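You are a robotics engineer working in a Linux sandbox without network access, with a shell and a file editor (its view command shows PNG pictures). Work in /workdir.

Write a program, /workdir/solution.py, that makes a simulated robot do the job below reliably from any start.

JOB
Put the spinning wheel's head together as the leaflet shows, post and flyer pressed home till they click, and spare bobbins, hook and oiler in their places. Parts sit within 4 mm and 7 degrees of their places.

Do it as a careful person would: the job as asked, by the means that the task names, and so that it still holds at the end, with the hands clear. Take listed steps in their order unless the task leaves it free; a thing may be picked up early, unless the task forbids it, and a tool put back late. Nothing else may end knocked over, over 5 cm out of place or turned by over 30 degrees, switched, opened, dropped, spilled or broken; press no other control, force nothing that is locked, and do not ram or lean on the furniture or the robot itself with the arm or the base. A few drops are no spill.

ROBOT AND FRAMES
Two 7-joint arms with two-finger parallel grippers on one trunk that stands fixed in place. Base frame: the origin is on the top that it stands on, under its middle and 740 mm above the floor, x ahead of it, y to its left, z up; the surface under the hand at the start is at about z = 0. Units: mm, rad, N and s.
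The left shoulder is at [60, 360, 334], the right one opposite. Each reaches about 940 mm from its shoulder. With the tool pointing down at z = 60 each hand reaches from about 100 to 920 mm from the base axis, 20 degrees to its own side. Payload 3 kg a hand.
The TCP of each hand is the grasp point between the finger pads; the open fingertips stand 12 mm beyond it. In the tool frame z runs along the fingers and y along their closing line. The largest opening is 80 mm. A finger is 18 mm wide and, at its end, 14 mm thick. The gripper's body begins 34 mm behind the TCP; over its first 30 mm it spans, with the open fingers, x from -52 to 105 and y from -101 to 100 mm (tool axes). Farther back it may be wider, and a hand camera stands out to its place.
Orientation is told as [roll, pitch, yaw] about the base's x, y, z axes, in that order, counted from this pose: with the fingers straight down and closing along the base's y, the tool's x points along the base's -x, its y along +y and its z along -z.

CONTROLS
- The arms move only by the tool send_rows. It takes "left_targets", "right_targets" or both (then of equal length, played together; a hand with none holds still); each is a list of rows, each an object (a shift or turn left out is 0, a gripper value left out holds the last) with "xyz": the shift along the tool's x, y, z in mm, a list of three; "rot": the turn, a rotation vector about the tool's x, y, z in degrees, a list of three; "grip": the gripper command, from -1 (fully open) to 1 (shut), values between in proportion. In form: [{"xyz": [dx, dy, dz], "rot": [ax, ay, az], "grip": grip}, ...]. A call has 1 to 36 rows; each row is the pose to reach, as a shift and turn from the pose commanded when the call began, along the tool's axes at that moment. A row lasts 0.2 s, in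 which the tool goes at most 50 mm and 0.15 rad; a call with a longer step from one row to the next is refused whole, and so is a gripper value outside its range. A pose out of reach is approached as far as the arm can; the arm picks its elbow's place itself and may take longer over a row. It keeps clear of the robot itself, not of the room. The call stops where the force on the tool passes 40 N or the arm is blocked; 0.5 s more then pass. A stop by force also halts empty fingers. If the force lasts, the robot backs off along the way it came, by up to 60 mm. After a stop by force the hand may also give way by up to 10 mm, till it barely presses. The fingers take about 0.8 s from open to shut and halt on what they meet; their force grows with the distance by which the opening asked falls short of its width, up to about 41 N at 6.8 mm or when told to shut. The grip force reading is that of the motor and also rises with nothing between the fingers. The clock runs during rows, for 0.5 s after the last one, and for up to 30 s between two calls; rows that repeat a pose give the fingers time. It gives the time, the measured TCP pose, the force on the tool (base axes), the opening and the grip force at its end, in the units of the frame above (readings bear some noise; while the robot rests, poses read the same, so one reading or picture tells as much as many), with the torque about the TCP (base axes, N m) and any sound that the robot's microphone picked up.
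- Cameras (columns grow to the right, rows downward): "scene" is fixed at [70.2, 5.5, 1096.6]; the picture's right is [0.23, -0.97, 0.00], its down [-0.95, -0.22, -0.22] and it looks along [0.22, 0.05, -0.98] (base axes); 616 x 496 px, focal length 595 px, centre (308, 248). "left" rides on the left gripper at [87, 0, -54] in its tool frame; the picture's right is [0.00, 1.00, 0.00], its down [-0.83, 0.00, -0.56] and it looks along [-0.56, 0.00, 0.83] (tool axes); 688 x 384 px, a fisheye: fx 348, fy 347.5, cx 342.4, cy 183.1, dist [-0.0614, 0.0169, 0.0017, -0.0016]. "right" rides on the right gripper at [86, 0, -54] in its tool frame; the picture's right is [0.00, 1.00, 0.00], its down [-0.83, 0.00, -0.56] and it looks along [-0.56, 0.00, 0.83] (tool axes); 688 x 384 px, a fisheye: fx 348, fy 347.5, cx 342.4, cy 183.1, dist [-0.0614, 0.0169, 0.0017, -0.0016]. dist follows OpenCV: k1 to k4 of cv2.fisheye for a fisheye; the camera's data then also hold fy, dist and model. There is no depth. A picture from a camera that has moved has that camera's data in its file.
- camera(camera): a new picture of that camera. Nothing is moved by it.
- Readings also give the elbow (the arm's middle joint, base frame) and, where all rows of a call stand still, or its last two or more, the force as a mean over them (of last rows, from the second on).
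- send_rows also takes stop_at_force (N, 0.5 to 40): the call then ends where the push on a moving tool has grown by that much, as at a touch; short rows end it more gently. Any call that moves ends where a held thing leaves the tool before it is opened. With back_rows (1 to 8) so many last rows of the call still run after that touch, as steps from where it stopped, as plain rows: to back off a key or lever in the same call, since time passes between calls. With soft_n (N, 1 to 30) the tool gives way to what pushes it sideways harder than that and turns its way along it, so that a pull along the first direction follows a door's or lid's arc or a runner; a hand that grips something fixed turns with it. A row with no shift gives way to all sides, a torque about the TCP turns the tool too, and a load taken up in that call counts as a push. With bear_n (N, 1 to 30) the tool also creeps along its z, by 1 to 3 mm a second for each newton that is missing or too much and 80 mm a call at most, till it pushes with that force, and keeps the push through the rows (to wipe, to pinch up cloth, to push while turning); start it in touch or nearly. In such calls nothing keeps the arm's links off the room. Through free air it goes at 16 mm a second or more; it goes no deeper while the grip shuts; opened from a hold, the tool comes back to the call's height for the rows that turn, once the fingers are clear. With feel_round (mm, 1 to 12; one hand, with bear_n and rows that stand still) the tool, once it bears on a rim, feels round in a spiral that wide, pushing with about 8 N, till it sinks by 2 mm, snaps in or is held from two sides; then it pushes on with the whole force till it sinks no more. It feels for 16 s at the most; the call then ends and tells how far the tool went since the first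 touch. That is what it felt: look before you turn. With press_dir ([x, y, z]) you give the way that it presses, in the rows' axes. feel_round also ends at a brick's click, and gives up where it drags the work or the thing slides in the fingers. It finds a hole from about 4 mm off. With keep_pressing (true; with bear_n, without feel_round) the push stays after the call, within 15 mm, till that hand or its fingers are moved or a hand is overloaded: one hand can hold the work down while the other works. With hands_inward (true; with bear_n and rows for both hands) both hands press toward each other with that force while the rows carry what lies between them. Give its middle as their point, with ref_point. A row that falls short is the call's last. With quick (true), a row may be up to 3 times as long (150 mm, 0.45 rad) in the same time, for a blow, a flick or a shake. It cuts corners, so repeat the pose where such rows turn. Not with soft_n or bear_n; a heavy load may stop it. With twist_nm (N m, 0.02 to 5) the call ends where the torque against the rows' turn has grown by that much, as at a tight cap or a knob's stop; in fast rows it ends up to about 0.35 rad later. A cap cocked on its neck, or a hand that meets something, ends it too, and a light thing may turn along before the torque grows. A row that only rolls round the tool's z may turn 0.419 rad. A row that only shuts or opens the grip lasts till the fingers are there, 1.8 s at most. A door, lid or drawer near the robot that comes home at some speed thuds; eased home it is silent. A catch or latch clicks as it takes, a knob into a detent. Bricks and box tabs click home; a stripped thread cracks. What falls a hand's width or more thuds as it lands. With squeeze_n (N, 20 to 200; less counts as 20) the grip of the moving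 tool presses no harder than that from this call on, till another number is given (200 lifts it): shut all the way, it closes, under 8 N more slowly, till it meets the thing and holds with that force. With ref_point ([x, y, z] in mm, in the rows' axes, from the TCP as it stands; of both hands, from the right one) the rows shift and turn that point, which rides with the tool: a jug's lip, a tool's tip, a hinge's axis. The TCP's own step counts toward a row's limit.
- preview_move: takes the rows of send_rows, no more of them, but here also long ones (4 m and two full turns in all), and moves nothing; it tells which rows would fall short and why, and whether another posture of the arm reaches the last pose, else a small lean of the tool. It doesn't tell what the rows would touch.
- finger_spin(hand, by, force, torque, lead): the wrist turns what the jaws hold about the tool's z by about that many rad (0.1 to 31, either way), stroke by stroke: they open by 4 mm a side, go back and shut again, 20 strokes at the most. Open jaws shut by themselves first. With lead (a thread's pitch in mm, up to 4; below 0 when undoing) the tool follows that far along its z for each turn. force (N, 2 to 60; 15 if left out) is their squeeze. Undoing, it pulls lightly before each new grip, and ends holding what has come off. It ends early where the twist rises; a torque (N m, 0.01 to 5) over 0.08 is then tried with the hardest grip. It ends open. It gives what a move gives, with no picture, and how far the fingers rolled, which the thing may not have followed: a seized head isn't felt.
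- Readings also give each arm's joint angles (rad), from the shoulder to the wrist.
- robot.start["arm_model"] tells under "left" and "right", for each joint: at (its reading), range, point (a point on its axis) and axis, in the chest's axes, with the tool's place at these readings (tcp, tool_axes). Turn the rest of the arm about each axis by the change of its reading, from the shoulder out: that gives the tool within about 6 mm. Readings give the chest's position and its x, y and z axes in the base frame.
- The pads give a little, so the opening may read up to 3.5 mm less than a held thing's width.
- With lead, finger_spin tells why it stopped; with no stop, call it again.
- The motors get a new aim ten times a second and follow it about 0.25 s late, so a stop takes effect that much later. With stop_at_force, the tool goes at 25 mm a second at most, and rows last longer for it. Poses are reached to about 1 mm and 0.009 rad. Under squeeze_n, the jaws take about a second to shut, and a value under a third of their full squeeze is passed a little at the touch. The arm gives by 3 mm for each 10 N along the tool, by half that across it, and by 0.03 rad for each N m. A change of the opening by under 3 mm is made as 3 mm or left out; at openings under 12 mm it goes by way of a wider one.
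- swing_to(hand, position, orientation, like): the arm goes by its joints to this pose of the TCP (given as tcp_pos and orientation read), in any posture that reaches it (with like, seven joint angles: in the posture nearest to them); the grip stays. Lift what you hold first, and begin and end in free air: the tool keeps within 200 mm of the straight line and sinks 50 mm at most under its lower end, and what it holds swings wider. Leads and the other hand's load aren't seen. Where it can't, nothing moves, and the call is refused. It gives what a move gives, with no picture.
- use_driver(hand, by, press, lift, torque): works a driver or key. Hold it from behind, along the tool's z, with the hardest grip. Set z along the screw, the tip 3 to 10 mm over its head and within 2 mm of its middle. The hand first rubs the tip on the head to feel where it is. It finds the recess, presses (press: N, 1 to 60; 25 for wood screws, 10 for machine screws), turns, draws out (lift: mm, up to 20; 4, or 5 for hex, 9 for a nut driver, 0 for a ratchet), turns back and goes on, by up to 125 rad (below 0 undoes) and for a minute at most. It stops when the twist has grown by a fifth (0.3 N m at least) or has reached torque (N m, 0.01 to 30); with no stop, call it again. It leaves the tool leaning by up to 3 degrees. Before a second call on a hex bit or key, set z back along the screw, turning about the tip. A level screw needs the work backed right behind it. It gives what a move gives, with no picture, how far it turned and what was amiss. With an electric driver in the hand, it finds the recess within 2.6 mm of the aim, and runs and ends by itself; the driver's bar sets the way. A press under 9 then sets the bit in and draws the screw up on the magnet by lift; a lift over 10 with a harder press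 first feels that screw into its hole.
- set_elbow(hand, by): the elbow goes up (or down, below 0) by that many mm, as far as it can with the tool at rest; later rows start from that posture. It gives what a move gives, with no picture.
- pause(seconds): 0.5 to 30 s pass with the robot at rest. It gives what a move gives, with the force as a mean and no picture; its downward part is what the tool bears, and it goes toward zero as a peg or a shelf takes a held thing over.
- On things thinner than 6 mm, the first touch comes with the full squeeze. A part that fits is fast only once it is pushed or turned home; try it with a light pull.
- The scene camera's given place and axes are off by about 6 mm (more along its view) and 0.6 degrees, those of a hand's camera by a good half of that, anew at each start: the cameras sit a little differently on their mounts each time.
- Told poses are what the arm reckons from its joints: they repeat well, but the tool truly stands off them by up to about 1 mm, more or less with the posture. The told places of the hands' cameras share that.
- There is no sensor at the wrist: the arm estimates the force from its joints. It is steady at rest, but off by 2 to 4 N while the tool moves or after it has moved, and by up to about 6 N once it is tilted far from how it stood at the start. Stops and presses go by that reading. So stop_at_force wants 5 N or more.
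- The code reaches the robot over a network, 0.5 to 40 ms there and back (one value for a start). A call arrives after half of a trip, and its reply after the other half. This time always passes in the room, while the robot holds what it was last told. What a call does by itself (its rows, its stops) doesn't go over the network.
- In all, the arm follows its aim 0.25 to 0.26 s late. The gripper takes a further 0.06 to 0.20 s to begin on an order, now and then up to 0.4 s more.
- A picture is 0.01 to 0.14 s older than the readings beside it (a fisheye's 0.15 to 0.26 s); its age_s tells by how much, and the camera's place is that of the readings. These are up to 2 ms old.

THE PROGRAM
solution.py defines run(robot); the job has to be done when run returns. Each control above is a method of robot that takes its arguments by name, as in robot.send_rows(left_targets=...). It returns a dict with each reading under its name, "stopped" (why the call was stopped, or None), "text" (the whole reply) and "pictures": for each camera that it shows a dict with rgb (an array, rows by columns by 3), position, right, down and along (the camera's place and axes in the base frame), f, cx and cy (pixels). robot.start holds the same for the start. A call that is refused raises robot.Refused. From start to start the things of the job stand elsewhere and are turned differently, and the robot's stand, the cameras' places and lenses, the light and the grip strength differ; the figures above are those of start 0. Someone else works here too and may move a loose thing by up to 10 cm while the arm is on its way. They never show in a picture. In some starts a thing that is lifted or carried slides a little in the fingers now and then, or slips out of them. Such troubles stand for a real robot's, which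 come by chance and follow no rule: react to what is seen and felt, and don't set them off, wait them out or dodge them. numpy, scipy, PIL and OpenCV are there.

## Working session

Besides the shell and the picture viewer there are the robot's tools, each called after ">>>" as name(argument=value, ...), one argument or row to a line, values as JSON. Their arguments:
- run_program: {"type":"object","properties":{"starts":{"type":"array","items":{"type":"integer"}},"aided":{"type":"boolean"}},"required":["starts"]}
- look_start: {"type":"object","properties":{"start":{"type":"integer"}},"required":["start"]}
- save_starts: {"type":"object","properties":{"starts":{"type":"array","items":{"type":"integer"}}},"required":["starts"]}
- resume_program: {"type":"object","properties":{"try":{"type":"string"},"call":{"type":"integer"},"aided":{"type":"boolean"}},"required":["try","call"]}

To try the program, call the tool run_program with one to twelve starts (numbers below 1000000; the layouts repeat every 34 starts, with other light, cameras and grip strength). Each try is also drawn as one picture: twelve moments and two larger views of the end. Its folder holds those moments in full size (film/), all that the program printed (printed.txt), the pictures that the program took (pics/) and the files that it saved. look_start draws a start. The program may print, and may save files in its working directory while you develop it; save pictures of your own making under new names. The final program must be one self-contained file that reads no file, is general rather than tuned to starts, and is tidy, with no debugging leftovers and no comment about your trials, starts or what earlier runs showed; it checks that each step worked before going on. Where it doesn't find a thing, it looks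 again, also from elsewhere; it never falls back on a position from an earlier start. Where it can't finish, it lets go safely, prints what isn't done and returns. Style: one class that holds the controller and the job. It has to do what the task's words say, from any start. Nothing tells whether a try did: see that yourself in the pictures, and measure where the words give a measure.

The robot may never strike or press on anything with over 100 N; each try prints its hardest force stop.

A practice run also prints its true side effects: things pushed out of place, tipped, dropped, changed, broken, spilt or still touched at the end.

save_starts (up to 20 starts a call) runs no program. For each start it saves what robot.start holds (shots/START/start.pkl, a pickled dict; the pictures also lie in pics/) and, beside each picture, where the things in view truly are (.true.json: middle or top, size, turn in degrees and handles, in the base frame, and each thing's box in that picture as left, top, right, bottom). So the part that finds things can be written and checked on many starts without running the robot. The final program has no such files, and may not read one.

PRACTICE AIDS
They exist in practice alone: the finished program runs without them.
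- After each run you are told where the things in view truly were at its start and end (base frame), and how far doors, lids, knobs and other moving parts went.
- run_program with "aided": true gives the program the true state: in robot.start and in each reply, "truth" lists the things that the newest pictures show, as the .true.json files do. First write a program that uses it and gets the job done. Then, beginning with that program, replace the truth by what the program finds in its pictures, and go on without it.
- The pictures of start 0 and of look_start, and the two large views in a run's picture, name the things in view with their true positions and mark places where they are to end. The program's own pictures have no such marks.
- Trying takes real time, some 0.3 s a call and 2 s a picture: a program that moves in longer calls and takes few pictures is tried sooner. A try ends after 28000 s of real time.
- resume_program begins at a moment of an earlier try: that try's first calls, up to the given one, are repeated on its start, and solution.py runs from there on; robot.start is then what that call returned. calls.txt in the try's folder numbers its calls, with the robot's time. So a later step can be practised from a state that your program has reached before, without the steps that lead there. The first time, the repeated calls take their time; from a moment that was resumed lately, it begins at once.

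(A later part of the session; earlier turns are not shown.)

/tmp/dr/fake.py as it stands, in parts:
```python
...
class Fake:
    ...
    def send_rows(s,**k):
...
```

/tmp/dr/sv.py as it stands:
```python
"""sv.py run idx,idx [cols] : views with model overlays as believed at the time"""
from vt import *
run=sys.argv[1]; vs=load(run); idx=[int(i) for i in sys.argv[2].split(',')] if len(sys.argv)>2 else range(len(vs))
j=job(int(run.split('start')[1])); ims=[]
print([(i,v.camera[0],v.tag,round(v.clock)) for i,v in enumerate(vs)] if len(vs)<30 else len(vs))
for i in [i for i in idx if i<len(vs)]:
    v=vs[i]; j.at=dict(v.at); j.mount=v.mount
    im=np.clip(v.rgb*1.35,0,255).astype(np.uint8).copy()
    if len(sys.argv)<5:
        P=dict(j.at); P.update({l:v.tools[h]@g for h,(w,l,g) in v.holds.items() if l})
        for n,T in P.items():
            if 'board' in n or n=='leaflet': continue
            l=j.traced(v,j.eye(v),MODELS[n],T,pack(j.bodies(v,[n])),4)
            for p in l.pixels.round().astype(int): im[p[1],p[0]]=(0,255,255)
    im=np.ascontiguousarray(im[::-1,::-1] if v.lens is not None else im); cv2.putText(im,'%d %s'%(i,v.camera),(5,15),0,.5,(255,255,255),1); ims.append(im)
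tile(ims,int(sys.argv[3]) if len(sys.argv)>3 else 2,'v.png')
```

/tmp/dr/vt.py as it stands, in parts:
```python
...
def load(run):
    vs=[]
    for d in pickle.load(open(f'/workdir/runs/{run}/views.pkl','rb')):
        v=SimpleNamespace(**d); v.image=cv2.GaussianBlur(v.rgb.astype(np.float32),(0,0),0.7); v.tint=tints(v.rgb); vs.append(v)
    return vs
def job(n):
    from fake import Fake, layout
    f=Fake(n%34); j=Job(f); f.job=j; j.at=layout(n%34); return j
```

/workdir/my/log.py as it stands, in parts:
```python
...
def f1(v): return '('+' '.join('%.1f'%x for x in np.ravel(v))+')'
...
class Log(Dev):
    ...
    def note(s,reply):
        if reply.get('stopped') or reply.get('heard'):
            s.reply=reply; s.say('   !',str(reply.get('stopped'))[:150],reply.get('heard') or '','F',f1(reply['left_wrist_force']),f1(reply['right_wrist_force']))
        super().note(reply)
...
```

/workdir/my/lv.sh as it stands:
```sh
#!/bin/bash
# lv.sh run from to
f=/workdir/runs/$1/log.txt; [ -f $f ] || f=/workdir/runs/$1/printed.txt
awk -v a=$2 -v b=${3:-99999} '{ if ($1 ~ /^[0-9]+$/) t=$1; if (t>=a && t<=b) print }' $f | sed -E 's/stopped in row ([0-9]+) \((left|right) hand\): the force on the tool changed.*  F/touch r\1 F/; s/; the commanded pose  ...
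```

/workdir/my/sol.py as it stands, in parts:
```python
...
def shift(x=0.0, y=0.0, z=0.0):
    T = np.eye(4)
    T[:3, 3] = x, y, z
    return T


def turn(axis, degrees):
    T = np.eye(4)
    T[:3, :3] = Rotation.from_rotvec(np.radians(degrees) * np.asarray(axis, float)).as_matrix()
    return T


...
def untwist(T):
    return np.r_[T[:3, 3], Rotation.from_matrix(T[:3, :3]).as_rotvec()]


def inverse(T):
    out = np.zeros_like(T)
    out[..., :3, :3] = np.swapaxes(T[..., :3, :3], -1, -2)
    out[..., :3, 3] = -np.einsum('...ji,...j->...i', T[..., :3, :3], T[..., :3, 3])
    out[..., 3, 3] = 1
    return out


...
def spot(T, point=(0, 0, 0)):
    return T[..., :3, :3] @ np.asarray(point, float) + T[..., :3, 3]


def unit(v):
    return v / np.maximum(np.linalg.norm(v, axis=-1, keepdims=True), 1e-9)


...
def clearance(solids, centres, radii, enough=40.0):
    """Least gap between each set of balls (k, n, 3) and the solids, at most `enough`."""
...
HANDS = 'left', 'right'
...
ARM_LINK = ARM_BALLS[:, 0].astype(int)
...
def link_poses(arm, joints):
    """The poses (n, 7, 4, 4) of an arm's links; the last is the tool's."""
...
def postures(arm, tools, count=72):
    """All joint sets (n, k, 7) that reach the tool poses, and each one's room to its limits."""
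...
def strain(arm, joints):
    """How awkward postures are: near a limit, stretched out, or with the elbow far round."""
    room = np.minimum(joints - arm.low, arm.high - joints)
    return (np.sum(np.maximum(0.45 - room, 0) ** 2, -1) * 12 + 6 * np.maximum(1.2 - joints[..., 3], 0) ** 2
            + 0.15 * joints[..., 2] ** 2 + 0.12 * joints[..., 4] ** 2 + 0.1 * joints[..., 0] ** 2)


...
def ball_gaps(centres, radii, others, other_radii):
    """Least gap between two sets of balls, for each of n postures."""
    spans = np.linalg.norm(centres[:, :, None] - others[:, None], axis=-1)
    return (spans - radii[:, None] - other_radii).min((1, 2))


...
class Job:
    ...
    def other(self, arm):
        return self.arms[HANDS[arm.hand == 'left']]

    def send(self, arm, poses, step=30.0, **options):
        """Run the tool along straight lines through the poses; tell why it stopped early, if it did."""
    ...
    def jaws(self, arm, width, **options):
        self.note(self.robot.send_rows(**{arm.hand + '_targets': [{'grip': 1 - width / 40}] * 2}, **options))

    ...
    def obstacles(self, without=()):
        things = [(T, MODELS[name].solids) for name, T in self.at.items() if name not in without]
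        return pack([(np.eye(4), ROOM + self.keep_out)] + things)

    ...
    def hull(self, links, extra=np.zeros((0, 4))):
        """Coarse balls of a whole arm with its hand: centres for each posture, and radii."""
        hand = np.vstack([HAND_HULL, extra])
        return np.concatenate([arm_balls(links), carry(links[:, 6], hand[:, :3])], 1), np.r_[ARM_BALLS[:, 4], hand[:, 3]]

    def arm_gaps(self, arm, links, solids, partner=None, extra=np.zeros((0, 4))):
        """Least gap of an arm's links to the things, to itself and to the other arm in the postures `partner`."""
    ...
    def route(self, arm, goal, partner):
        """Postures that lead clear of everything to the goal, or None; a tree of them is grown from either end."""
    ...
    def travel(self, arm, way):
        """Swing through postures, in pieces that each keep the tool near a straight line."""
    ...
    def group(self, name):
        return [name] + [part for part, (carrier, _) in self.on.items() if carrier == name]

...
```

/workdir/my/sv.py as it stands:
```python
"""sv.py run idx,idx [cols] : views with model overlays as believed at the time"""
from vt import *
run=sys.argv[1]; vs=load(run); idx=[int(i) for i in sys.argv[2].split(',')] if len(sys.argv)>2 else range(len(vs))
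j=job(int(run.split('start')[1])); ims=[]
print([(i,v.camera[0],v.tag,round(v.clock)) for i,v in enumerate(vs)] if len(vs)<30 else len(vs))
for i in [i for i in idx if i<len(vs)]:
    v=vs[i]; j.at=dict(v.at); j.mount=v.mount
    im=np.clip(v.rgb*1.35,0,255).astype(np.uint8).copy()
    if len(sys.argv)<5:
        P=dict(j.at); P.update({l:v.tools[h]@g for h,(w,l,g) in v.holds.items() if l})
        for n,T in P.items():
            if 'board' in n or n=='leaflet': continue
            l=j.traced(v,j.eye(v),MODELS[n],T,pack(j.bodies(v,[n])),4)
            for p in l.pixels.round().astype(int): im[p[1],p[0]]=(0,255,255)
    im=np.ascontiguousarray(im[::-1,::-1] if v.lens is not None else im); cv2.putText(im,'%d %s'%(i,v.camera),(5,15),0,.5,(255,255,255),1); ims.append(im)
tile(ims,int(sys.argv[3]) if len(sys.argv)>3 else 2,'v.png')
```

View /workdir/my/v.png

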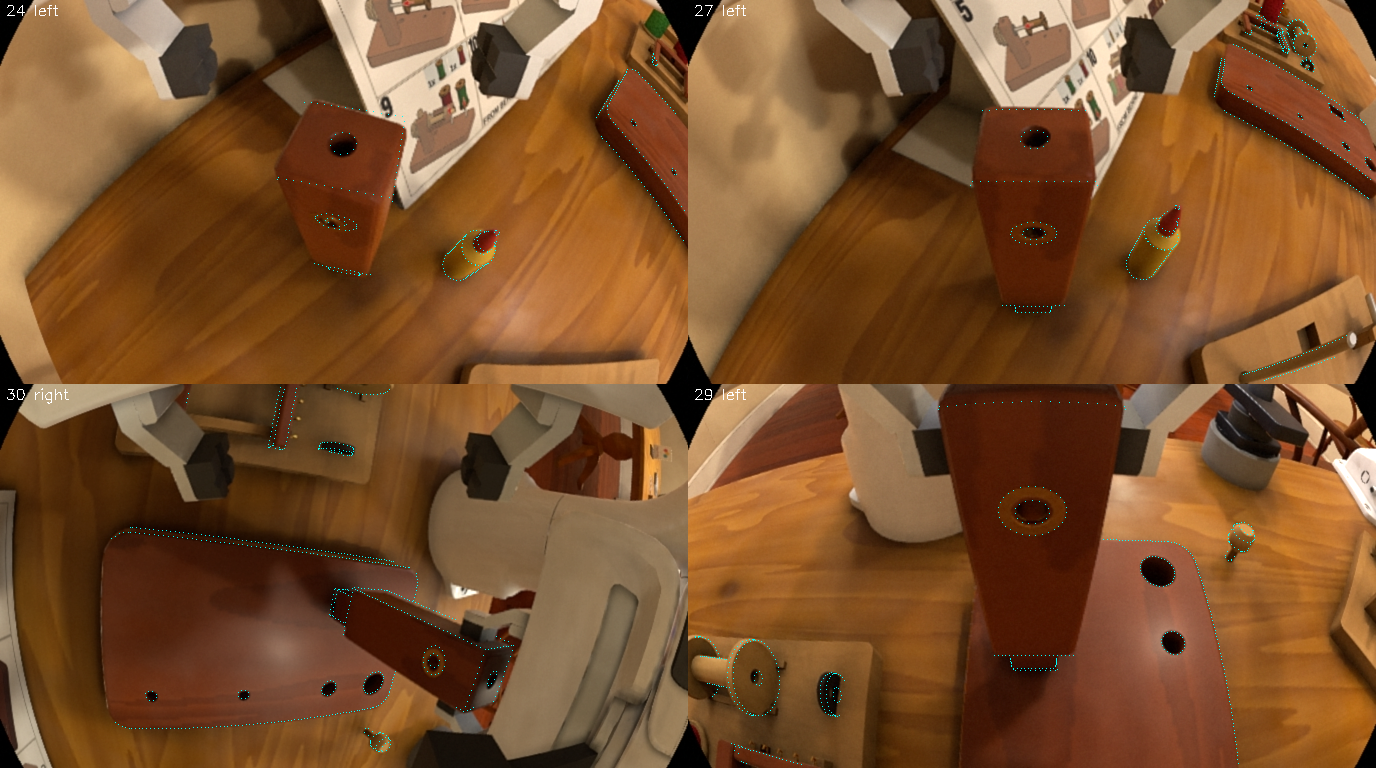

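```bash
cd /workdir/my; cat exp1.py | head -40; cp ../solution.py /workdir/my/devsol.py; cat > ../solution.py <<'Q'
import sys; sys.path.insert(0,'/workdir/my')
from log import *
def run(robot):
    j=Job(robot); a=j.arms['left']
    print(spot(a.tool),a.force,a.width)
    for i in range(14):
        j.send(a,[shift(z=-1.5)@a.aim])
        r=j.reply; print(i,f1(spot(a.aim)),f1(spot(a.tool)),'F',f1(a.force),f1(r['left_ft_torque']),r.get('heard'),str(r['stopped'])[:100],'w',a.width)
        if r['stopped']: break
    r=robot.send_rows(left_targets=[{}]*12,bear_n=30)
    print(r['text'][:1500])
Q
sed -n 80,88p ../runs/022_start77/calls.txt
```

```text
from devjob import *
def say(j,arm,what):
    r=j.reply; h=arm.hand
    print('%-14s t=%.1f stop=%s aim-tool'%(what,r['clock'],r['stopped']),spot(arm.aim)-spot(arm.tool),'F',arm.force,'tq',np.array(r[h+'_ft_torque']),'w',arm.width,'gf',r[h+'_grip_force'],{k:v for k,v in r.items() if 'sound' in k or 'heard' in k},flush=True)
def press(j,arm,way,force,rows=5,**k):
    d=arm.aim[:3,:3].T@way
    j.note(j.robot.send_rows(**{arm.hand+'_targets':[{'xyz':[0,0,0]}]*rows},bear_n=force,press_dir=d.tolist(),**k)); print('   TEXT',[l for l in j.reply['text'].split('\n') if not l.startswith(('left','right','chest','clock'))])
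    arm.aim=arm.tool
def take(j,name,plan):
    c,hold,pick,place=plan; arm=pick.arm; j.tag=name
    print('== take',name,arm.hand,round(c,1),'hold',hold.pose[:3,3],hold.pose[:3,2],hold.pose[:3,0],hold.width)
    j.jaws(arm,min(hold.width+14,80))
    assert j.go(pick)
    j.snap(arm.hand)
    j.send(arm,[pick.path[2]]); say(j,arm,'near'); arm.aim=arm.tool
    j.send(arm,[pick.path[3]],stop_at_force=10); say(j,arm,'at')
    j.jaws(arm,0,squeeze_n=PARTS[name].squeeze); say(j,arm,'shut')
    arm.load=name; arm.grip=inverse(arm.tool)@j.at.pop(name)
    j.snap(arm.hand)
    j.send(arm,[pick.path[4]]); say(j,arm,'lifted')
    j.snap(arm.hand)
    arm.grip=inverse(hold.pose)
    return arm,hold
def where(j,arm,goal): return untwist(inverse(goal)@arm.tool@arm.grip)*(1,1,1,57.3,57.3,57.3)
def truth(j,*names):
    for c in ('scene',):
        r=j.robot.camera(camera=c)
        for t in r.get('truth',[]):
            if any(n in t['name'] for n in names): print('   TRUTH',t['name'],t['centre'],t['yaw'],t['tilt'],t['foot_top_z'])
from vt import item
def begin(robot,run=None):
    if 'arm_model' not in robot.start: robot.start['arm_model']=pickle.load(open('/workdir/shots/0/start.pkl','rb'))['arm_model']
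    j=Dev(robot); c=pickle.load(open('/workdir/my/cal10.pkl','rb')); j.at=c['at']; j.mount=c['mount']; j.at.pop('leaflet',0); layout(0,j.keep_out)
    if run:
        c=pickle.load(open(f'/workdir/runs/{run}/state.pkl','rb')); j.at=c['at']
        for h,(l,g) in c['loads'].items(): j.arms[h].load,j.arms[h].grip=l,g
    return j
def end(j):
    j.save(); pickle.dump({'at':j.at,'loads':{h:(a.load,a.grip) for h,a in j.arms.items()}},open('state.pkl','wb'))
def pts(j,n): return carry(j.at[n],fill(MODELS[n].solids,30)[:,:3])
80 216.5 s camera
81 216.5 s camera
82 217.8 s send_rows
83 219.7 s send_rows
84 221.5 s send_rows
85 222.4 s send_rows
86 223.4 s send_rows
87 224.3 s send_rows
88 225.2 s send_rows
```

>>> resume_program(
  try="022_start77",
  call=84,
  aided=true,
)

```text
start 77: the program ran to its end; ended at 234 s after 13 calls; force stops 2, the hardest at 40 N; side effects: sh post is still touched; picture: runs/023_start77/film.png
truly, at the start (base frame, mm): spinning head base middle [302.0, -226.0, 15.0], turned -2.0 degrees; whorl spindle middle [210.0, 121.0, 47.0], turned 24.0 degrees; leather washer middle [275.0, -394.0, 25.0], turned -178.0 degrees; empty bobbin middle [279.0, -492.0, 46.0], turned -178.0 degrees; tension knob middle [155.0, -86.0, 20.0], turned -18.0 degrees; blue threading hook middle [221.0, 224.0, 61.0], turned -54.0 degrees; yellow oiler middle [473.0, 87.0, 40.0], turned 156.0 degrees; steel bobbin pin middle [371.0, 148.0, 65.0], turned -54.0 degrees; red wool bobbin middle [349.0, -547.0, 63.0], turned -88.0 degrees; steel bobbin pin middle [326.0, 208.0, 65.0], turned -54.0 degrees; green wool bobbin middle [424.0, -544.0, 63.0], turned -88.0 degrees; bearing post middle [537.0, 142.0, 76.0], turned -64.0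 degrees; wooden flyer middle [371.0, -439.0, 38.0], turned 89.0 degrees; spinning head leaflet middle [628.0, -123.0, 133.0], turned -90.0 degrees; red chime candle middle [359.0, -710.0, 51.0], turned -90.0 degrees; bobbin board middle [344.0, -477.0, 18.0], turned -88.0 degrees
truly, at the end (base frame, mm): spinning head base middle [302.0, -226.0, 15.0], turned -2.0 degrees; whorl spindle middle [210.0, 121.0, 47.0], turned 24.0 degrees; leather washer middle [275.0, -394.0, 25.0], turned -178.0 degrees; empty bobbin middle [279.0, -492.0, 46.0], turned -178.0 degrees; blue threading hook middle [221.0, 224.0, 61.0], turned -54.0 degrees; yellow oiler middle [473.0, 87.0, 40.0], turned 156.0 degrees; steel bobbin pin middle [371.0, 148.0, 65.0], turned -54.0 degrees; red wool bobbin middle [349.0, -547.0, 63.0], turned -88.0 degrees; steel bobbin pin middle [326.0, 208.0, 65.0], turned -54.0 degrees; green wool bobbin middle [424.0, -544.0, 63.0], turned -88.0 degrees; bearing post middle [240.0, -264.0, 82.0], turned 178.0 degrees; wooden flyer middle [371.0, -439.0, 38.0], turned 89.0 degrees; bobbin board middle [344.0, -477.0, 18.0], turned -88.0 degrees; spinning head leaflet middle [628.0, -123.0, 133.0], turned -90.0 degrees; spindle parts board middle [264.0, 162.0, 25.0], turned -54.0 degrees
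[ 238.5 -264.4  141.3] [-2.   0.1 -0.8] 39.9
0 (238.5 -264.4 139.8) (238.7 -264.4 141.2) F (-1.2 1.4 4.0) (0.7 -0.2 0.0) None None w 39.9
1 (238.5 -264.4 138.3) (238.7 -264.7 141.1) F (-0.3 1.0 5.5) (0.4 0.1 0.1) None None w 39.9
2 (238.5 -264.4 136.8) (238.9 -264.8 141.1) F (-1.3 1.0 7.4) (-0.0 0.2 0.1) None None w 39.9
3 (238.5 -264.4 135.3) (238.9 -264.7 141.0) F (1.4 3.9 11.3) (0.5 0.1 0.1) None None w 39.9
4 (238.5 -264.4 133.8) (238.8 -265.2 140.9) F (0.4 0.8 10.9) (0.6 -0.1 0.1) None None w 39.9
5 (238.8 -265.2 140.5) (238.8 -265.2 140.5) F (1.5 1.6 12.2) (0.6 0.1 0.0) None None w 39.9
6 (238.8 -265.2 139.0) (238.9 -265.2 140.4) F (1.6 4.1 14.7) (0.5 0.1 -0.1) None None w 39.9
7 (238.8 -265.2 137.5) (239.7 -265.1 139.0) F (0.9 8.9 21.6) (0.4 0.1 0.0) snap None w 39.9
8 (238.8 -265.2 136.0) (239.4 -265.2 138.3) F (0.8 6.0 21.3) (0.3 0.1 0.1) None None w 39.9
9 (238.8 -265.2 134.5) (239.5 -265.2 137.2) F (-0.1 1.3 10.5) (0.1 -0.0 0.1) None None w 40.1
10 (238.8 -265.2 133.0) (239.3 -265.2 135.5) F (-0.8 9.2 25.3) (0.6 -0.1 0.1) None None w 40.1
11 (239.2 -264.9 135.2) (239.2 -264.9 135.2) F (-0.7 3.4 4.9) (0.5 0.2 0.1) None stopped in row 2 (left hand): the force on the tool passed its limit at 40 N (the readings are from  w 39.9
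clock: 233.8
left_tcp_pos: [239.1, -264.7, 135.2]
left_orientation: [0.002, 0.016, 3.114]
left_wrist_force: [-1.0, 1.1, -1.7]
left_mean force: [-1.5, 5.52, 9.6]
left_ft_torque: [0.46, -0.01, 0.0]
left_gripper_width: 39.9
left_grip_force: 36.5
left_joint angles: [0.949, 0.585, 0.377, 1.819, -0.312, 0.789, -1.679]
left_elbow: [174.1, 148.1, 554.9]
right_tcp_pos: [360.7, -357.9, 181.2]
right_orientation: [-0.803, 0.714, -1.962]
right_wrist_force: [0.9, 0.9, 0.8]
right_mean force: [0.82, 0.91, 0.72]
right_ft_torque: [-0.59, -0.12, 0.1]
right_gripper_width: 80.0
right_grip_force: 0.3
right_joint angles: [-0.035, 0.068, -0.293, 2.52, 0.536, 1.496, 0.995]
right_elbow: [159.0, -386.9, 643.9]
left joints allow a turn about the tool's z of: [2.269, -0.175]
chest position: [-0.1, 0.1, 334.1]
chest axes: [[1.0, 0.0, 0.0], [0.0, 1.0, 0.0], [0.0, 0.0, 1.0]]
stops so far: 2, the hardest at 40 N
stopped in row 3 (left hand): the force on the tool passed its limit at 40 N (the readings are from after the stop); the commanded pose is now the measured one
```

```bash
cd /workdir/my; cp devsol.py ../solution.py; ./lv.sh 022_start73 300 9999 160 | grep -n -i -A45 'SEE_TO flyer' | head -90
```

```text
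42: 446 #237 v41 SEE_TO flyer
43- 446 #237 v41 TAKE flyer right hold 12 False (3.9 0 32.3) (-1.0 0 0.2) 16 0
44- 459 #244 v42 refit bobbin board True (0.1 0.4 -0.1) sup 0.57 n 2673* (0.1 0.4 -0.1) sup 0.57 n 2671 err(-0.4 0.3 -0.2) dyaw 0
45- 459 #244 v42 fit flyer (0.1 0 0 0.2 -0.2 0.2) sup 0.44 n 483 err(-0.7 0.1 -0.1) tilt 90
46- 464 #248 v42 took w 15.0 (0.6 0 -0.1 0 0 0)
47- 464 #248 v42 PUT right
48- 472 #252 v42 BACK_SPINDLE
49- 482 #258 v43 refit base True (0 0.3 0) sup 0.78 n 320* (0 0.6 0.1) sup 0.77 n 322 err(-1.3 0.8 0) dyaw -0.3
50- 482 #258 v43 fit flyer (-0.2 0.1 0.5 0 -0.4 0.1) sup 0.55 n 259 err(-1.1 0.6 -0.8) tilt 90
51- 484 #261 v43 enter 1 False F (-1.6 0 0.3)
52- 484 #263 v45 refit base True (0.2 -0.5 -0.1) sup 0.38 n 1265 (1.1 -2.0 0) sup 0.71 n 1279* err(-0.3 -1.2 -0.3) dyaw -0.3
53- 484 #263 v45 fit flyer (-0.4 0.1 0.5 0.1 -2.5 -0.2) sup 0.56 n 255 err(-0.5 0.8 0.6) tilt 90
54- 487 #266 v45 enter 1 False F (-1.5 -0.1 0.2)
55- 487 #268 v47 refit base True (0 0 0) sup 0.70 n 1279* (0 0 0) sup 0.71 n 1277 err(-0.2 -1.2 -0.3) dyaw -0.3
56- 487 #268 v47 fit flyer (-0.2 0 0.2 0 -0.3 -0.1) sup 0.60 n 257 err(-0.4 0.9 0.6) tilt 90
57- 502 #286 v47 enter 6 False F (-1.5 0 0.1)
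58- 502 #288 v49 refit base True (-0.1 0 0) sup 0.72 n 1281* (-0.2 0 0) sup 0.73 n 1276 err(-0.3 -1.2 -0.3) dyaw -0.3
59- 502 #288 v49 fit flyer (0.3 0 -0.2 0 0.2 0) sup 0.57 n 257 err(-0.6 0.9 0.8) tilt 90
60- 530 #324 v49 enter 12 False F (-1.5 -0.1 0.1)
61-Setback with the flyer: the flyer did not find its way in.
62- 532 #326 v49 PUT right
63- 538 #330 v49 BACK_SPINDLE
64- 548 #336 v50 refit base True (-0.8 1.2 -0.1) sup 0.71 n 321* (-1.0 2.1 0.1) sup 0.77 n 323 err(-0.2 0 -0.1) dyaw -0.4
65- 548 #336 v50 fit flyer (-0.4 0 0.2 0 -0.1 -0.2) sup 0.61 n 254 err(0.1 1.0 1.4) tilt 90
66- 551 #339 v50 enter 1 False F (-1.3 0.6 -1.3)
67- 551 #341 v52 refit base True (0.4 -0.7 0.1) sup 0.66 n 1249* (0.4 -1.2 0.2) sup 0.74 n 1248 err(0.2 -0.6 -0.2) dyaw -0.3
68- 551 #341 v52 fit flyer (-0.2 0 0.1 0 0.1 -0.1) sup 0.62 n 254 err(-0.1 0.9 1.3) tilt 89
69- 554 #344 v52 enter 1 False F (-1.4 0.4 -1.2)
70- 554 #346 v54 refit base True (0.1 -0.3 0.1) sup 0.74 n 1251* (0.1 -0.5 0.1) sup 0.74 n 1252 err(0.3 -0.9 -0.3) dyaw -0.2
71- 554 #346 v54 fit flyer (0.2 -0.1 0 0 -0.7 -0.1) sup 0.64 n 255 err(-0.3 0.9 2.0) tilt 89
72- 569 #364 v54 enter 6 False F (-1.1 0.3 -1.3)
73- 569 #366 v56 refit base True (0 -0.1 0) sup 0.74 n 1252* (0 -0.2 0) sup 0.74 n 1251 err(0.3 -1.0 -0.3) dyaw -0.2
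74- 569 #366 v56 fit flyer (0 0 0.1 -0.1 0.2 0) sup 0.64 n 255 err(-0.3 0.9 1.8) tilt 89
75- 597 #402 v56 enter 12 False F (-1.0 0.4 -1.4)
76-Setback with the flyer: the flyer did not find its way in.
77- 599 #404 v56 DETOUR flyer
78-Setback with the flyer: there is nowhere to set the flyer down.
79- 599 #404 v56 PUT right
80- 606 #408 v56 BACK_SPINDLE
81- 616 #414 v57 refit base True (-0.8 1.1 -0.1) sup 0.74 n 319* (-1.1 1.8 0) sup 0.76 n 320 err(-0.5 0 -0.1) dyaw -0.3
82- 616 #414 v57 fit flyer (0.2 0 -0.1 0 -0.2 0) sup 0.61 n 257 err(-0.5 1.4 1.9) tilt 90
83- 619 #417 v57 enter 1 False F (-1.0 0.8 -0.6)
84- 619 #419 v59 refit base True (0.8 -0.6 0) sup 0.65 n 1247* (0.9 -1.2 0.1) sup 0.73 n 1254 err(0.2 -0.6 -0.2) dyaw -0.3
85- 619 #419 v59 fit flyer (-0.2 0 -0.1 0 0.9 0) sup 0.60 n 254 err(0.1 0.7 0.9) tilt 89
86- 622 #422 v59 enter 1 False F (-1.1 0.8 -0.7)
87- 622 #424 v61 refit base True (0.1 -0.4 0.1) sup 0.73 n 1251* (0.2 -0.6 0.1) sup 0.74 n 1254 err(0.4 -0.9 -0.3) dyaw -0.2
```

```bash
cd /workdir/my; export OMP_NUM_THREADS=1 OPENBLAS_NUM_THREADS=1; python3 sv.py 022_start73 44,45 2; sed -n 250,260p ../runs/022_start73/calls.txt; python3 - <<'Q'
from vt import *
vs=load('022_start73'); j=job(73)
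for i in (43,44,46,48):
    v=vs[i]; print(i,v.camera,[ (h,spot(v.tools[h]),v.tools[h][:3,2]) for h in HANDS], spot(v.at['base']), v.at['base'][:3,0])
    for h in HANDS:
        L=v.links[h][0]; 
        q,room=postures(j.arms[h],L[6][None],400); k=np.nanargmin(np.linalg.norm(link_poses(j.arms[h],np.nan_to_num(q[0]))[:,3,:3,3]-L[3,:3,3],axis=1)+1e3*(room[0]<-0.01)); print('   ',h,q[0,k],room[0,k])
Q
```

```text
71
250 470.4 s swing_to
251 471.8 s swing_to
252 474.8 s swing_to
253 477.5 s swing_to
254 479.4 s swing_to
255 480.5 s send_rows
256 482.0 s send_rows
257 482.0 s camera
258 482.9 s send_rows
259 483.8 s send_rows
260 484.5 s send_rows
43 right [('left', array([388.2, -48.7, 136.3]), array([-0.07,  0.5 , -0.86])), ('right', array([147.01, -37.13, 130.18]), array([-0.17,  0.01, -0.98]))] [274.69 -80.55   0.  ] [-1.    0.02  0.  ]
    left [-2.44 -0.48 -2.85  1.91 -0.36  1.28 -1.95] 0.011561854154994222
    right [-0.   -0.74  1.43  2.8   1.21  1.    0.42] 0.20107385971212555
44 right [('left', array([388.2, -48.7, 136.3]), array([-0.07,  0.5 , -0.86])), ('right', array([157.18, -37.31, 130.12]), array([-0.18,  0.  , -0.98]))] [274.67 -80.2   -0.05] [-1.    0.02 -0.  ]
    left [-2.44 -0.48 -2.85  1.91 -0.36  1.28 -1.95] 0.011561854154994222
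    right [-0.06 -0.76  1.45  2.78  1.2   1.03  0.39] 0.21732295049981154
46 right [('left', array([388.1, -48.7, 136.3]), array([-0.07,  0.5 , -0.86])), ('right', array([157.18, -37.32, 130.12]), array([-0.18,  0.  , -0.98]))] [275.74 -82.23  -0.31] [-1.    0.02 -0.  ]
    left [-2.44 -0.48 -2.85  1.91 -0.36  1.28 -1.95] 0.011561854154994222
    right [-0.06 -0.76  1.45  2.78  1.2   1.03  0.39] 0.21732295015721537
48 right [('left', array([388. , -48.8, 136.2]), array([-0.08,  0.5 , -0.86])), ('right', array([157.18, -37.31, 130.12]), array([-0.18,  0.  , -0.98]))] [275.76 -82.19  -0.29] [-1.    0.02 -0.  ]
    left [ 0.7   0.49  0.29  1.91 -0.36  1.28 -1.95] 1.088711584699986
    right [-0.06 -0.76  1.45  2.78  1.2   1.03  0.39] 0.21732295049981154
```

View /workdir/runs/022_start73/film/08_513s.png

```text
The path /workdir/runs/022_start73/film/08_513s.png does not exist. Please provide a valid path.
```

```bash
cd /workdir/my; ls ../runs/022_start73/film; cat > ../solution.py <<'Q'
import sys; sys.path.insert(0,'/workdir/my')
from log import *
def run(robot):
    if 'arm_model' not in robot.start: robot.start['arm_model']=pickle.load(open('/workdir/shots/0/start.pkl','rb'))['arm_model']
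    j=Job(robot); a=j.arms['right']
    print(spot(a.tool),a.force,a.width,a.joints)
    rows=lambda poses:[{'xyz': c[:3].tolist(), 'rot': np.degrees(c[3:]).tolist()} for c in [untwist(inverse(a.aim)@T) for T in poses]]
    print(robot.preview_move(right_targets=rows([shift(x=2*i)@a.aim for i in range(1,7)]))['text'][-700:])
    for i in range(2):
        r=j.send(a,[shift(x=6)@a.aim],step=2,stop_at_force=7)
        print(r,f1(spot(a.aim)),f1(spot(a.tool)),[l for l in j.reply['text'].split('\n') if not l.startswith(('left_','right_','chest','clock'))])
Q
```

```text
00_0s.png
01_25s.png
02_78s.png
03_115s.png
04_149s.png
05_189s.png
06_248s.png
07_307s.png
08_380s.png
09_472s.png
10_615s.png
11_747s.png
```

>>> resume_program(
  try="022_start73",
  call=258,
  aided=true,
)

```text
start 73: the program ran to its end; ended at 482 s after 3 calls; force stops 0; side effects: sh spindle is still touched; sh flyer is still touched; picture: runs/024_start73/film.png
truly, at the start (base frame, mm): spinning head base middle [281.0, -82.0, 15.0], turned 179.0 degrees; leather washer middle [272.0, -394.0, 25.0], turned 178.0 degrees; empty bobbin middle [270.0, -491.0, 46.0], turned 178.0 degrees; blue threading hook middle [271.0, 206.0, 61.0], turned -88.0 degrees; yellow oiler middle [482.0, 224.0, 40.0], turned 175.0 degrees; steel bobbin pin middle [351.0, 59.0, 65.0], turned -88.0 degrees; red wool bobbin middle [336.0, -551.0, 63.0], turned -92.0 degrees; steel bobbin pin middle [348.0, 134.0, 65.0], turned -88.0 degrees; green wool bobbin middle [411.0, -553.0, 63.0], turned -92.0 degrees; bearing post middle [358.0, -283.0, 18.0], turned -16.0 degrees; wooden flyer middle [365.0, -445.0, 38.0], turned 85.0 degrees; spinning head leaflet middle [557.0, -133.0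, 133.0], turned -91.0 degrees; bobbin board middle [336.0, -481.0, 18.0], turned -92.0 degrees; red chime candle middle [359.0, -710.0, 51.0], turned -90.0 degrees; spindle parts board middle [271.0, 131.0, 25.0], turned -88.0 degrees; red chime candle middle [359.0, -770.0, 51.0], turned -90.0 degrees
truly, at the end (base frame, mm): spinning head base middle [276.0, -81.0, 15.0], turned 179.0 degrees; whorl spindle middle [294.0, -42.0, 125.0], turned -91.0 degrees; empty bobbin middle [270.0, -41.0, 124.0], turned -91.0 degrees; tension knob middle [232.0, 294.0, 20.0], turned -43.0 degrees; blue threading hook middle [271.0, 206.0, 61.0], turned -88.0 degrees; yellow oiler middle [482.0, 224.0, 40.0], turned 175.0 degrees; steel bobbin pin middle [351.0, 59.0, 65.0], turned -88.0 degrees; red wool bobbin middle [337.0, -551.0, 63.0], turned -92.0 degrees; steel bobbin pin middle [348.0, 134.0, 65.0], turned -88.0 degrees; green wool bobbin middle [411.0, -554.0, 63.0], turned -92.0 degrees; bearing post middle [337.0, -43.0, 82.0], turned 179.0 degrees; wooden flyer middle [211.0, -39.0, 126.0], turned 171.0 degrees; spinning head leaflet middle [586.0, -139.0, 133.0], turned -97.0 degrees; spindle parts board middle [271.0, 131.0, 25.0], turned -88.0 degrees
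[156.8 -38.4 130.5] [-1.5  0.4 -1.6] 15.0 [-0.05 -0.74  1.44  2.79  1.19  1.01  0.39]
right hand would fall short: row 3, 4, 5, 6 (row 3: the arm would meet the other arm; short by 5.0 mm and 0.0 rad; no clear posture reaches the last pose from here; it does with the tool turned by [-0.262, 0.0, 0.052] rad about the base axes)
None (162.8 -38.4 130.5) (158.1 -38.1 130.2) ['right hand out of reach, approached as far as the arm can: row 3 (row 3: the arm would meet the other arm; short by 3.0 mm and 0.0 rad)', "right joints allow a turn about the tool's z of: [0.0, -2.094]"]
fell short (158.1 -38.1 130.2) (158.1 -38.1 130.2) ['right hand out of reach, approached as far as the arm can: row 2 (row 2: the arm would meet the other arm; short by 4.0 mm and 0.0 rad)', "right joints allow a turn about the tool's z of: [0.0, -2.094]"]
```

```bash
cd /workdir/my; cp devsol.py ../solution.py; export OMP_NUM_THREADS=1 OPENBLAS_NUM_THREADS=1; python3 - <<'Q'
from vt import *
vs=load('022_start73'); j=job(73); v=vs[44]
A,ra=j.hull(v.links['left']); B,rb=j.hull(v.links['right'])
D=np.linalg.norm(A[0][:,None]-B[0][None],axis=-1)-ra[:,None]-rb
link=np.r_[ARM_LINK,np.full(len(ra)-len(ARM_LINK),7)]
for k in np.argsort(D.ravel())[:6]:
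    a,b=np.unravel_index(k,D.shape); print(D[a,b].round(),a,link[a],A[0][a],b,link[b],B[0][b])
Q
grep -h REFUSED ../runs/022*/printed.txt | wc -l; grep -h -A1 REFUSED ../runs/022*/printed.txt | grep -c 'refused half'; ./lv.sh 022_start101 0 9999 260 | grep -i -E 'setback|body|refused|SEE_TO|Stopped' | head -40
```

```text
78.0 25 5 [373.08 -81.29 358.77] 27 5 [200.19 -38.53 368.34]
89.0 25 5 [373.08 -81.29 358.77] 28 5 [192.23 -38.46 324.05]
94.0 34 6 [358.75 -78.49 270.22] 34 6 [218.45 -79.29 249.16]
100.0 43 7 [357.16 -80.25 192.98] 34 6 [218.45 -79.29 249.16]
101.0 18 4 [302.13  59.09 519.66] 27 5 [200.19 -38.53 368.34]
106.0 25 5 [373.08 -81.29 358.77] 29 6 [185.69 -38.41 287.63]
37
22
 132 #43 v16 SEE_TO post
 166 #67 v19 SEE_TO spindle
REFUSED left [-1.778, 0.565, 2.32, 2.721, 2.527, -0.541, -0.585] [-1.644, 0.466, 1.995, 2.83, 0.087, -0.528, -0.974] [-0.03, -0.476, -1.183, 2.058, -0.476, 1.386, -0.82] [419. 435. 461. 490. 496. 500. 492.] [40. 40. 40. 40. 40. 40. 40.]
REFUSED left [-1.646, 0.461, 1.995, 2.829, 0.084, -0.527, -0.97] [-1.509, 0.366, 1.669, 2.94, -2.353, -0.516, -1.362] [-0.03, -0.476, -1.183, 2.058, -0.476, 1.386, -0.82] [493. 461. 435. 392. 343. 329. 362.] [40. 40. 40. 40. 40. 40. 23.]
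 refused half
 refused half
Setback with the spindle: there is no clear way there.
REFUSED left [-1.6, 0.454, 1.906, 2.859, -0.503, -0.52, -1.094] [-1.021, 0.409, 0.975, 2.33, -1.514, -0.395, -1.622] [-0.03, -0.476, -1.183, 2.058, -0.476, 1.386, -0.82] [447. 477. 505. 518. 512. 506. 500.] [40. 40. 40. 40. 40. 40. 40.]
REFUSED left [-0.541, -0.204, 0.787, 2.941, -2.093, -0.508, -0.611] [-0.695, 0.766, 0.683, 2.935, -2.288, -0.516, -0.92] [-0.03, -0.476, -1.183, 2.058, -0.476, 1.384, -0.82] [379. 376. 372. 367. 361. 355. 346.] [40. 40. 32. 21. 16. 17. 17.]
 refused half
 refused half
Setback with the spindle: there is no clear way there.
 208 #94 v20 ! stopped (left hand): the arm was blocked (arm near the robot's body) F (-1.0 0.3 1.4) (0.2 1.2 -0.9)
Setback with the spindle: the left arm was stopped on its way.
REFUSED left [-0.735, 0.14, 0.792, 2.988, -2.065, -0.483, -0.956] [-0.85, 1.084, 0.708, 2.958, -2.606, -0.101, -1.337] [-0.03, -0.476, -1.183, 2.058, -0.476, 1.384, -0.82] [381. 377. 372. 366. 360. 354. 347.] [30. 25. 19. 16. 11. 8. 6.]
 refused half
 refused half
Setback with the spindle: there is no clear way there.
REFUSED left [-0.803, 0.401, 0.819, 2.965, -2.262, -0.368, -0.981] [-0.733, -0.678, 0.898, 2.94, -2.079, -0.516, -0.819] [-0.03, -0.476, -1.183, 2.058, -0.476, 1.386, -0.82] [374. 389. 402. 414. 423. 431. 404.] [21. 25. 28. 31. 34. 37. 40.]
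REFUSED left [-0.658, -0.607, 0.848, 2.913, -2.197, -0.456, -0.7] [-0.524, -0.305, 0.347, 2.726, -1.191, 0.856, -0.402] [-0.03, -0.476, -1.183, 2.058, -0.475, 1.384, -0.82] [427. 444. 462. 479. 478. 477. 477.] [40. 40. 40. 40. 40. 40. 40.]
REFUSED left [-0.417, 0.311, 0.988, 2.908, -2.299, -0.463, -0.611] [-0.85, 1.084, 0.708, 2.958, -2.606, -0.101, -1.337] [-0.03, -0.475, -1.183, 2.058, -0.475, 1.384, -0.82] [305. 318. 329. 338. 344. 347. 347.] [30. 27. 23. 18. 13. 9. 6.]
 refused half
 refused half
Setback with the spindle: there is no clear way there.
REFUSED left [-0.518, 0.503, 0.913, 2.92, -2.368, -0.375, -0.792] [-0.85, 1.084, 0.708, 2.958, -2.606, -0.101, -1.337] [-0.031, -0.475, -1.182, 2.058, -0.475, 1.384, -0.82] [323. 331. 338. 343. 346. 347. 347.] [26. 22. 18. 14. 11. 8. 6.]
 refused half
 refused half
Setback with the spindle: there is no clear way there.
Stopped: the spindle could not be put in its place.
```

View /workdir/runs/022_start73/film/10_615s.png

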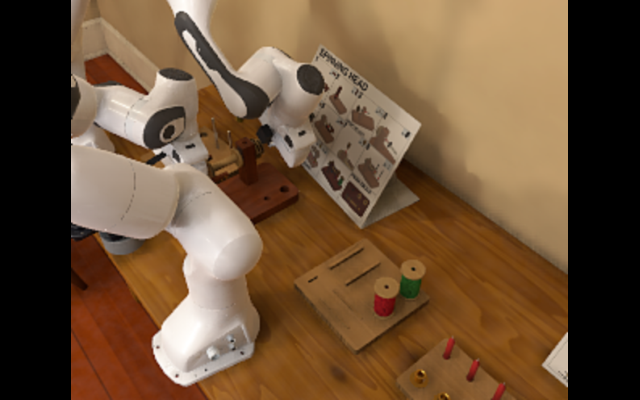

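```bash
cd /workdir/my; cat > ../solution.py <<'Q'
import sys; sys.path.insert(0,'/workdir/my')
from log import *
import re
def run(robot):
    j=Job(robot); rng=np.random.default_rng(int(abs(robot.start['left_tcp_pos'][0])*10)+time.time_ns()%1000); j.keep_out=[box((0,800),(-2000,2000),(0,130),'other'),box((480,800),(-2000,2000),(0,280),'other')]
    L,R=j.arms['left'],j.arms['right']; data=[]; t0=time.time()
    def sample(arm,other,lo,hi):
        for _ in range(400):
            p=rng.uniform((120,-200,190),(480,200,330)); tilt=rng.uniform(0,75)
            T=shift(*p)@turn(Z,rng.uniform(0,360))@turn(Y,180-tilt)@turn(Z,rng.uniform(0,360))
            q,room=postures(arm,T[None],36); q=q[0][room[0]>0.25]
            q=q[(strain(arm,q)<1.6)&(np.abs(q[:,0])<1.6)]
            if not len(q): continue
            q=q[rng.integers(len(q))]; l=link_poses(arm,q)
            if j.arm_gaps(arm,l,j.obstacles())[0]<30 or clearance(j.obstacles(),*(lambda c,r:(c[:,-9:],r[-9:]))(*j.hull(l)))[0]<15: continue
            g=ball_gaps(*j.hull(l),*j.hull(link_poses(other,other.joints)))[0]
            if lo<g<hi: return q
    def go(arm,q):
        way=j.route(arm,q,j.other(arm).joints)
        if way is None: return False
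        try: j.travel(arm,way)
        except (robot.Refused,Setback) as e: return False
        return True
    while time.time()-t0<700:
        a,b=(L,R) if rng.random()<.5 else (R,L)
        for arm in (a,b): j.jaws(arm,rng.choice([0,80]))
        go(b,RESTING)
        q=sample(a,b,100,9999)
        if q is None or not go(a,q): go(a,RESTING); continue
        for k in range(4):
            q=sample(b,a,105,190)
            if q is None or not go(b,q): continue
            A,ra=j.hull(link_poses(a,a.joints)); B,rb=j.hull(link_poses(b,b.joints))
            D=np.linalg.norm(A[0][:,None]-B[0][None],axis=-1)-ra[:,None]-rb; m,n=np.unravel_index(D.argmin(),D.shape)
            d=unit(A[0][m]-B[0][n]); d[2]=max(d[2],-.15); start=b.tool; b.aim=b.tool
            poses=[shift(*d*s)@start for s in np.arange(12,230,12)]
            rows=[{'xyz':(inverse(start)@T)[:3,3].tolist()} for T in poses]
            t=robot.preview_move(**{b.hand+'_targets':rows})['text']
            m=re.search(r'\(row (\d+): ([^;]*);',t)
            if not m: continue
            n=int(m.group(1)); rows=rows[:n]+rows[n-1:n]
            r=robot.send_rows(**{b.hand+'_targets':rows}); j.note(r)
            txt=[l for l in r['text'].split('\n') if 'reach' in l or 'stopped' in l]
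            data.append(dict(L=L.joints,R=R.joints,w=(L.width,R.width),mover=b.hand,why=m.group(2),txt=txt))
            b.aim=b.tool; robot.send_rows(**{b.hand+'_targets':[{'xyz':(b.tool[:3,:3].T@(-d*s)).tolist()} for s in (35,70,70)]}); j.note(robot.pause(seconds=.5)); b.aim=b.tool
        pickle.dump(data,open('data.pkl','wb'))
    print(len(data),{w:sum(d['why']==w for d in data) for w in {d['why'] for d in data}})
Q
```

```text
(no output)
```

>>> run_program(
  starts=[0,34],
  aided=true,
)

```text
start 0: the program ran to its end; ended at 649 s after 336 calls; force stops 6, the hardest at 60 N; side effects: none; picture: runs/025_start0/film.png
truly, at the start (base frame, mm): spinning head base middle [284.0, 15.0, 15.0], turned -171.0 degrees; whorl spindle middle [248.0, 305.0, 47.0], turned -10.0 degrees; leather washer middle [244.0, -182.0, 25.0], turned -177.0 degrees; empty bobbin middle [250.0, -279.0, 46.0], turned -177.0 degrees; tension knob middle [107.0, 211.0, 20.0], turned 160.0 degrees; blue threading hook middle [315.0, 383.0, 61.0], turned -88.0 degrees; yellow oiler middle [429.0, 174.0, 40.0], turned -45.0 degrees; steel bobbin pin middle [396.0, 236.0, 65.0], turned -88.0 degrees; red wool bobbin middle [320.0, -333.0, 63.0], turned -87.0 degrees; steel bobbin pin middle [393.0, 311.0, 65.0], turned -88.0 degrees; green wool bobbin middle [395.0, -330.0, 63.0], turned -87.0 degrees; bearing post middle [304.0, 533.0, 18.0], turned 176.0 degrees; wooden flyer middle [340.0, -225.0, 38.0], turned 90.0 degrees; spinning head leaflet middle [618.0, 8.0, 133.0], turned -89.0 degrees; bobbin board middle [315.0, -263.0, 18.0], turned -87.0 degrees; spindle parts board middle [316.0, 308.0, 25.0], turned -88.0 degrees
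truly, at the end (base frame, mm): spinning head base middle [284.0, 15.0, 15.0], turned -171.0 degrees; whorl spindle middle [225.0, 289.0, 47.0], turned 175.0 degrees; leather washer middle [244.0, -182.0, 25.0], turned -177.0 degrees; empty bobbin middle [250.0, -279.0, 46.0], turned -177.0 degrees; tension knob middle [107.0, 211.0, 20.0], turned 160.0 degrees; blue threading hook middle [301.0, 360.0, 61.0], turned -94.0 degrees; yellow oiler middle [429.0, 174.0, 40.0], turned -45.0 degrees; steel bobbin pin middle [359.0, 206.0, 65.0], turned -90.0 degrees; red wool bobbin middle [320.0, -333.0, 63.0], turned -87.0 degrees; steel bobbin pin middle [366.0, 276.0, 65.0], turned -94.0 degrees; green wool bobbin middle [395.0, -330.0, 63.0], turned -87.0 degrees; bearing post middle [304.0, 533.0, 18.0], turned 176.0 degrees; wooden flyer middle [340.0, -225.0, 38.0], turned 90.0 degrees; bobbin board middle [315.0, -263.0, 18.0], turned -87.0 degrees; spinning head leaflet middle [618.0, 8.0, 133.0], turned -89.0 degrees; spindle parts board middle [292.0, 285.0, 25.0], turned -95.0 degrees
19 {'the arm would meet the other arm': 19}

start 34: the program ran to its end; ended at 625 s after 314 calls; force stops 2, the hardest at 55 N; side effects: none; picture: runs/025_start34/film.png
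truly, at the start (base frame, mm): spinning head base middle [284.0, 15.0, 15.0], turned -171.0 degrees; whorl spindle middle [248.0, 305.0, 47.0], turned -10.0 degrees; leather washer middle [244.0, -182.0, 25.0], turned -177.0 degrees; empty bobbin middle [250.0, -279.0, 46.0], turned -177.0 degrees; tension knob middle [107.0, 211.0, 20.0], turned 160.0 degrees; blue threading hook middle [315.0, 383.0, 61.0], turned -88.0 degrees; yellow oiler middle [429.0, 174.0, 40.0], turned -45.0 degrees; steel bobbin pin middle [396.0, 236.0, 65.0], turned -88.0 degrees; red wool bobbin middle [320.0, -333.0, 63.0], turned -87.0 degrees; steel bobbin pin middle [393.0, 311.0, 65.0], turned -88.0 degrees; green wool bobbin middle [395.0, -330.0, 63.0], turned -87.0 degrees; bearing post middle [304.0, 533.0, 18.0], turned 176.0 degrees; wooden flyer middle [340.0, -225.0, 38.0], turned 90.0 degrees; spinning head leaflet middle [618.0, 8.0, 133.0], turned -89.0 degrees; bobbin board middle [315.0, -263.0, 18.0], turned -87.0 degrees; red chime candle middle [359.0, -510.0, 51.0], turned -90.0 degrees
truly, at the end (base frame, mm): spinning head base middle [284.0, 15.0, 15.0], turned -171.0 degrees; whorl spindle middle [248.0, 305.0, 47.0], turned -10.0 degrees; leather washer middle [244.0, -182.0, 25.0], turned -177.0 degrees; empty bobbin middle [250.0, -279.0, 46.0], turned -177.0 degrees; tension knob middle [107.0, 211.0, 20.0], turned 160.0 degrees; blue threading hook middle [315.0, 383.0, 61.0], turned -88.0 degrees; yellow oiler middle [429.0, 174.0, 40.0], turned -45.0 degrees; steel bobbin pin middle [396.0, 236.0, 65.0], turned -88.0 degrees; red wool bobbin middle [320.0, -333.0, 63.0], turned -87.0 degrees; steel bobbin pin middle [393.0, 311.0, 65.0], turned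 -88.0 degrees; green wool bobbin middle [395.0, -330.0, 63.0], turned -87.0 degrees; bearing post middle [304.0, 533.0, 18.0], turned 176.0 degrees; wooden flyer middle [340.0, -225.0, 38.0], turned 90.0 degrees; bobbin board middle [315.0, -263.0, 18.0], turned -87.0 degrees; spinning head leaflet middle [618.0, 8.0, 133.0], turned -89.0 degrees; spindle parts board middle [316.0, 308.0, 25.0], turned -88.0 degrees
22 {'the arm would meet the other arm': 22}
```

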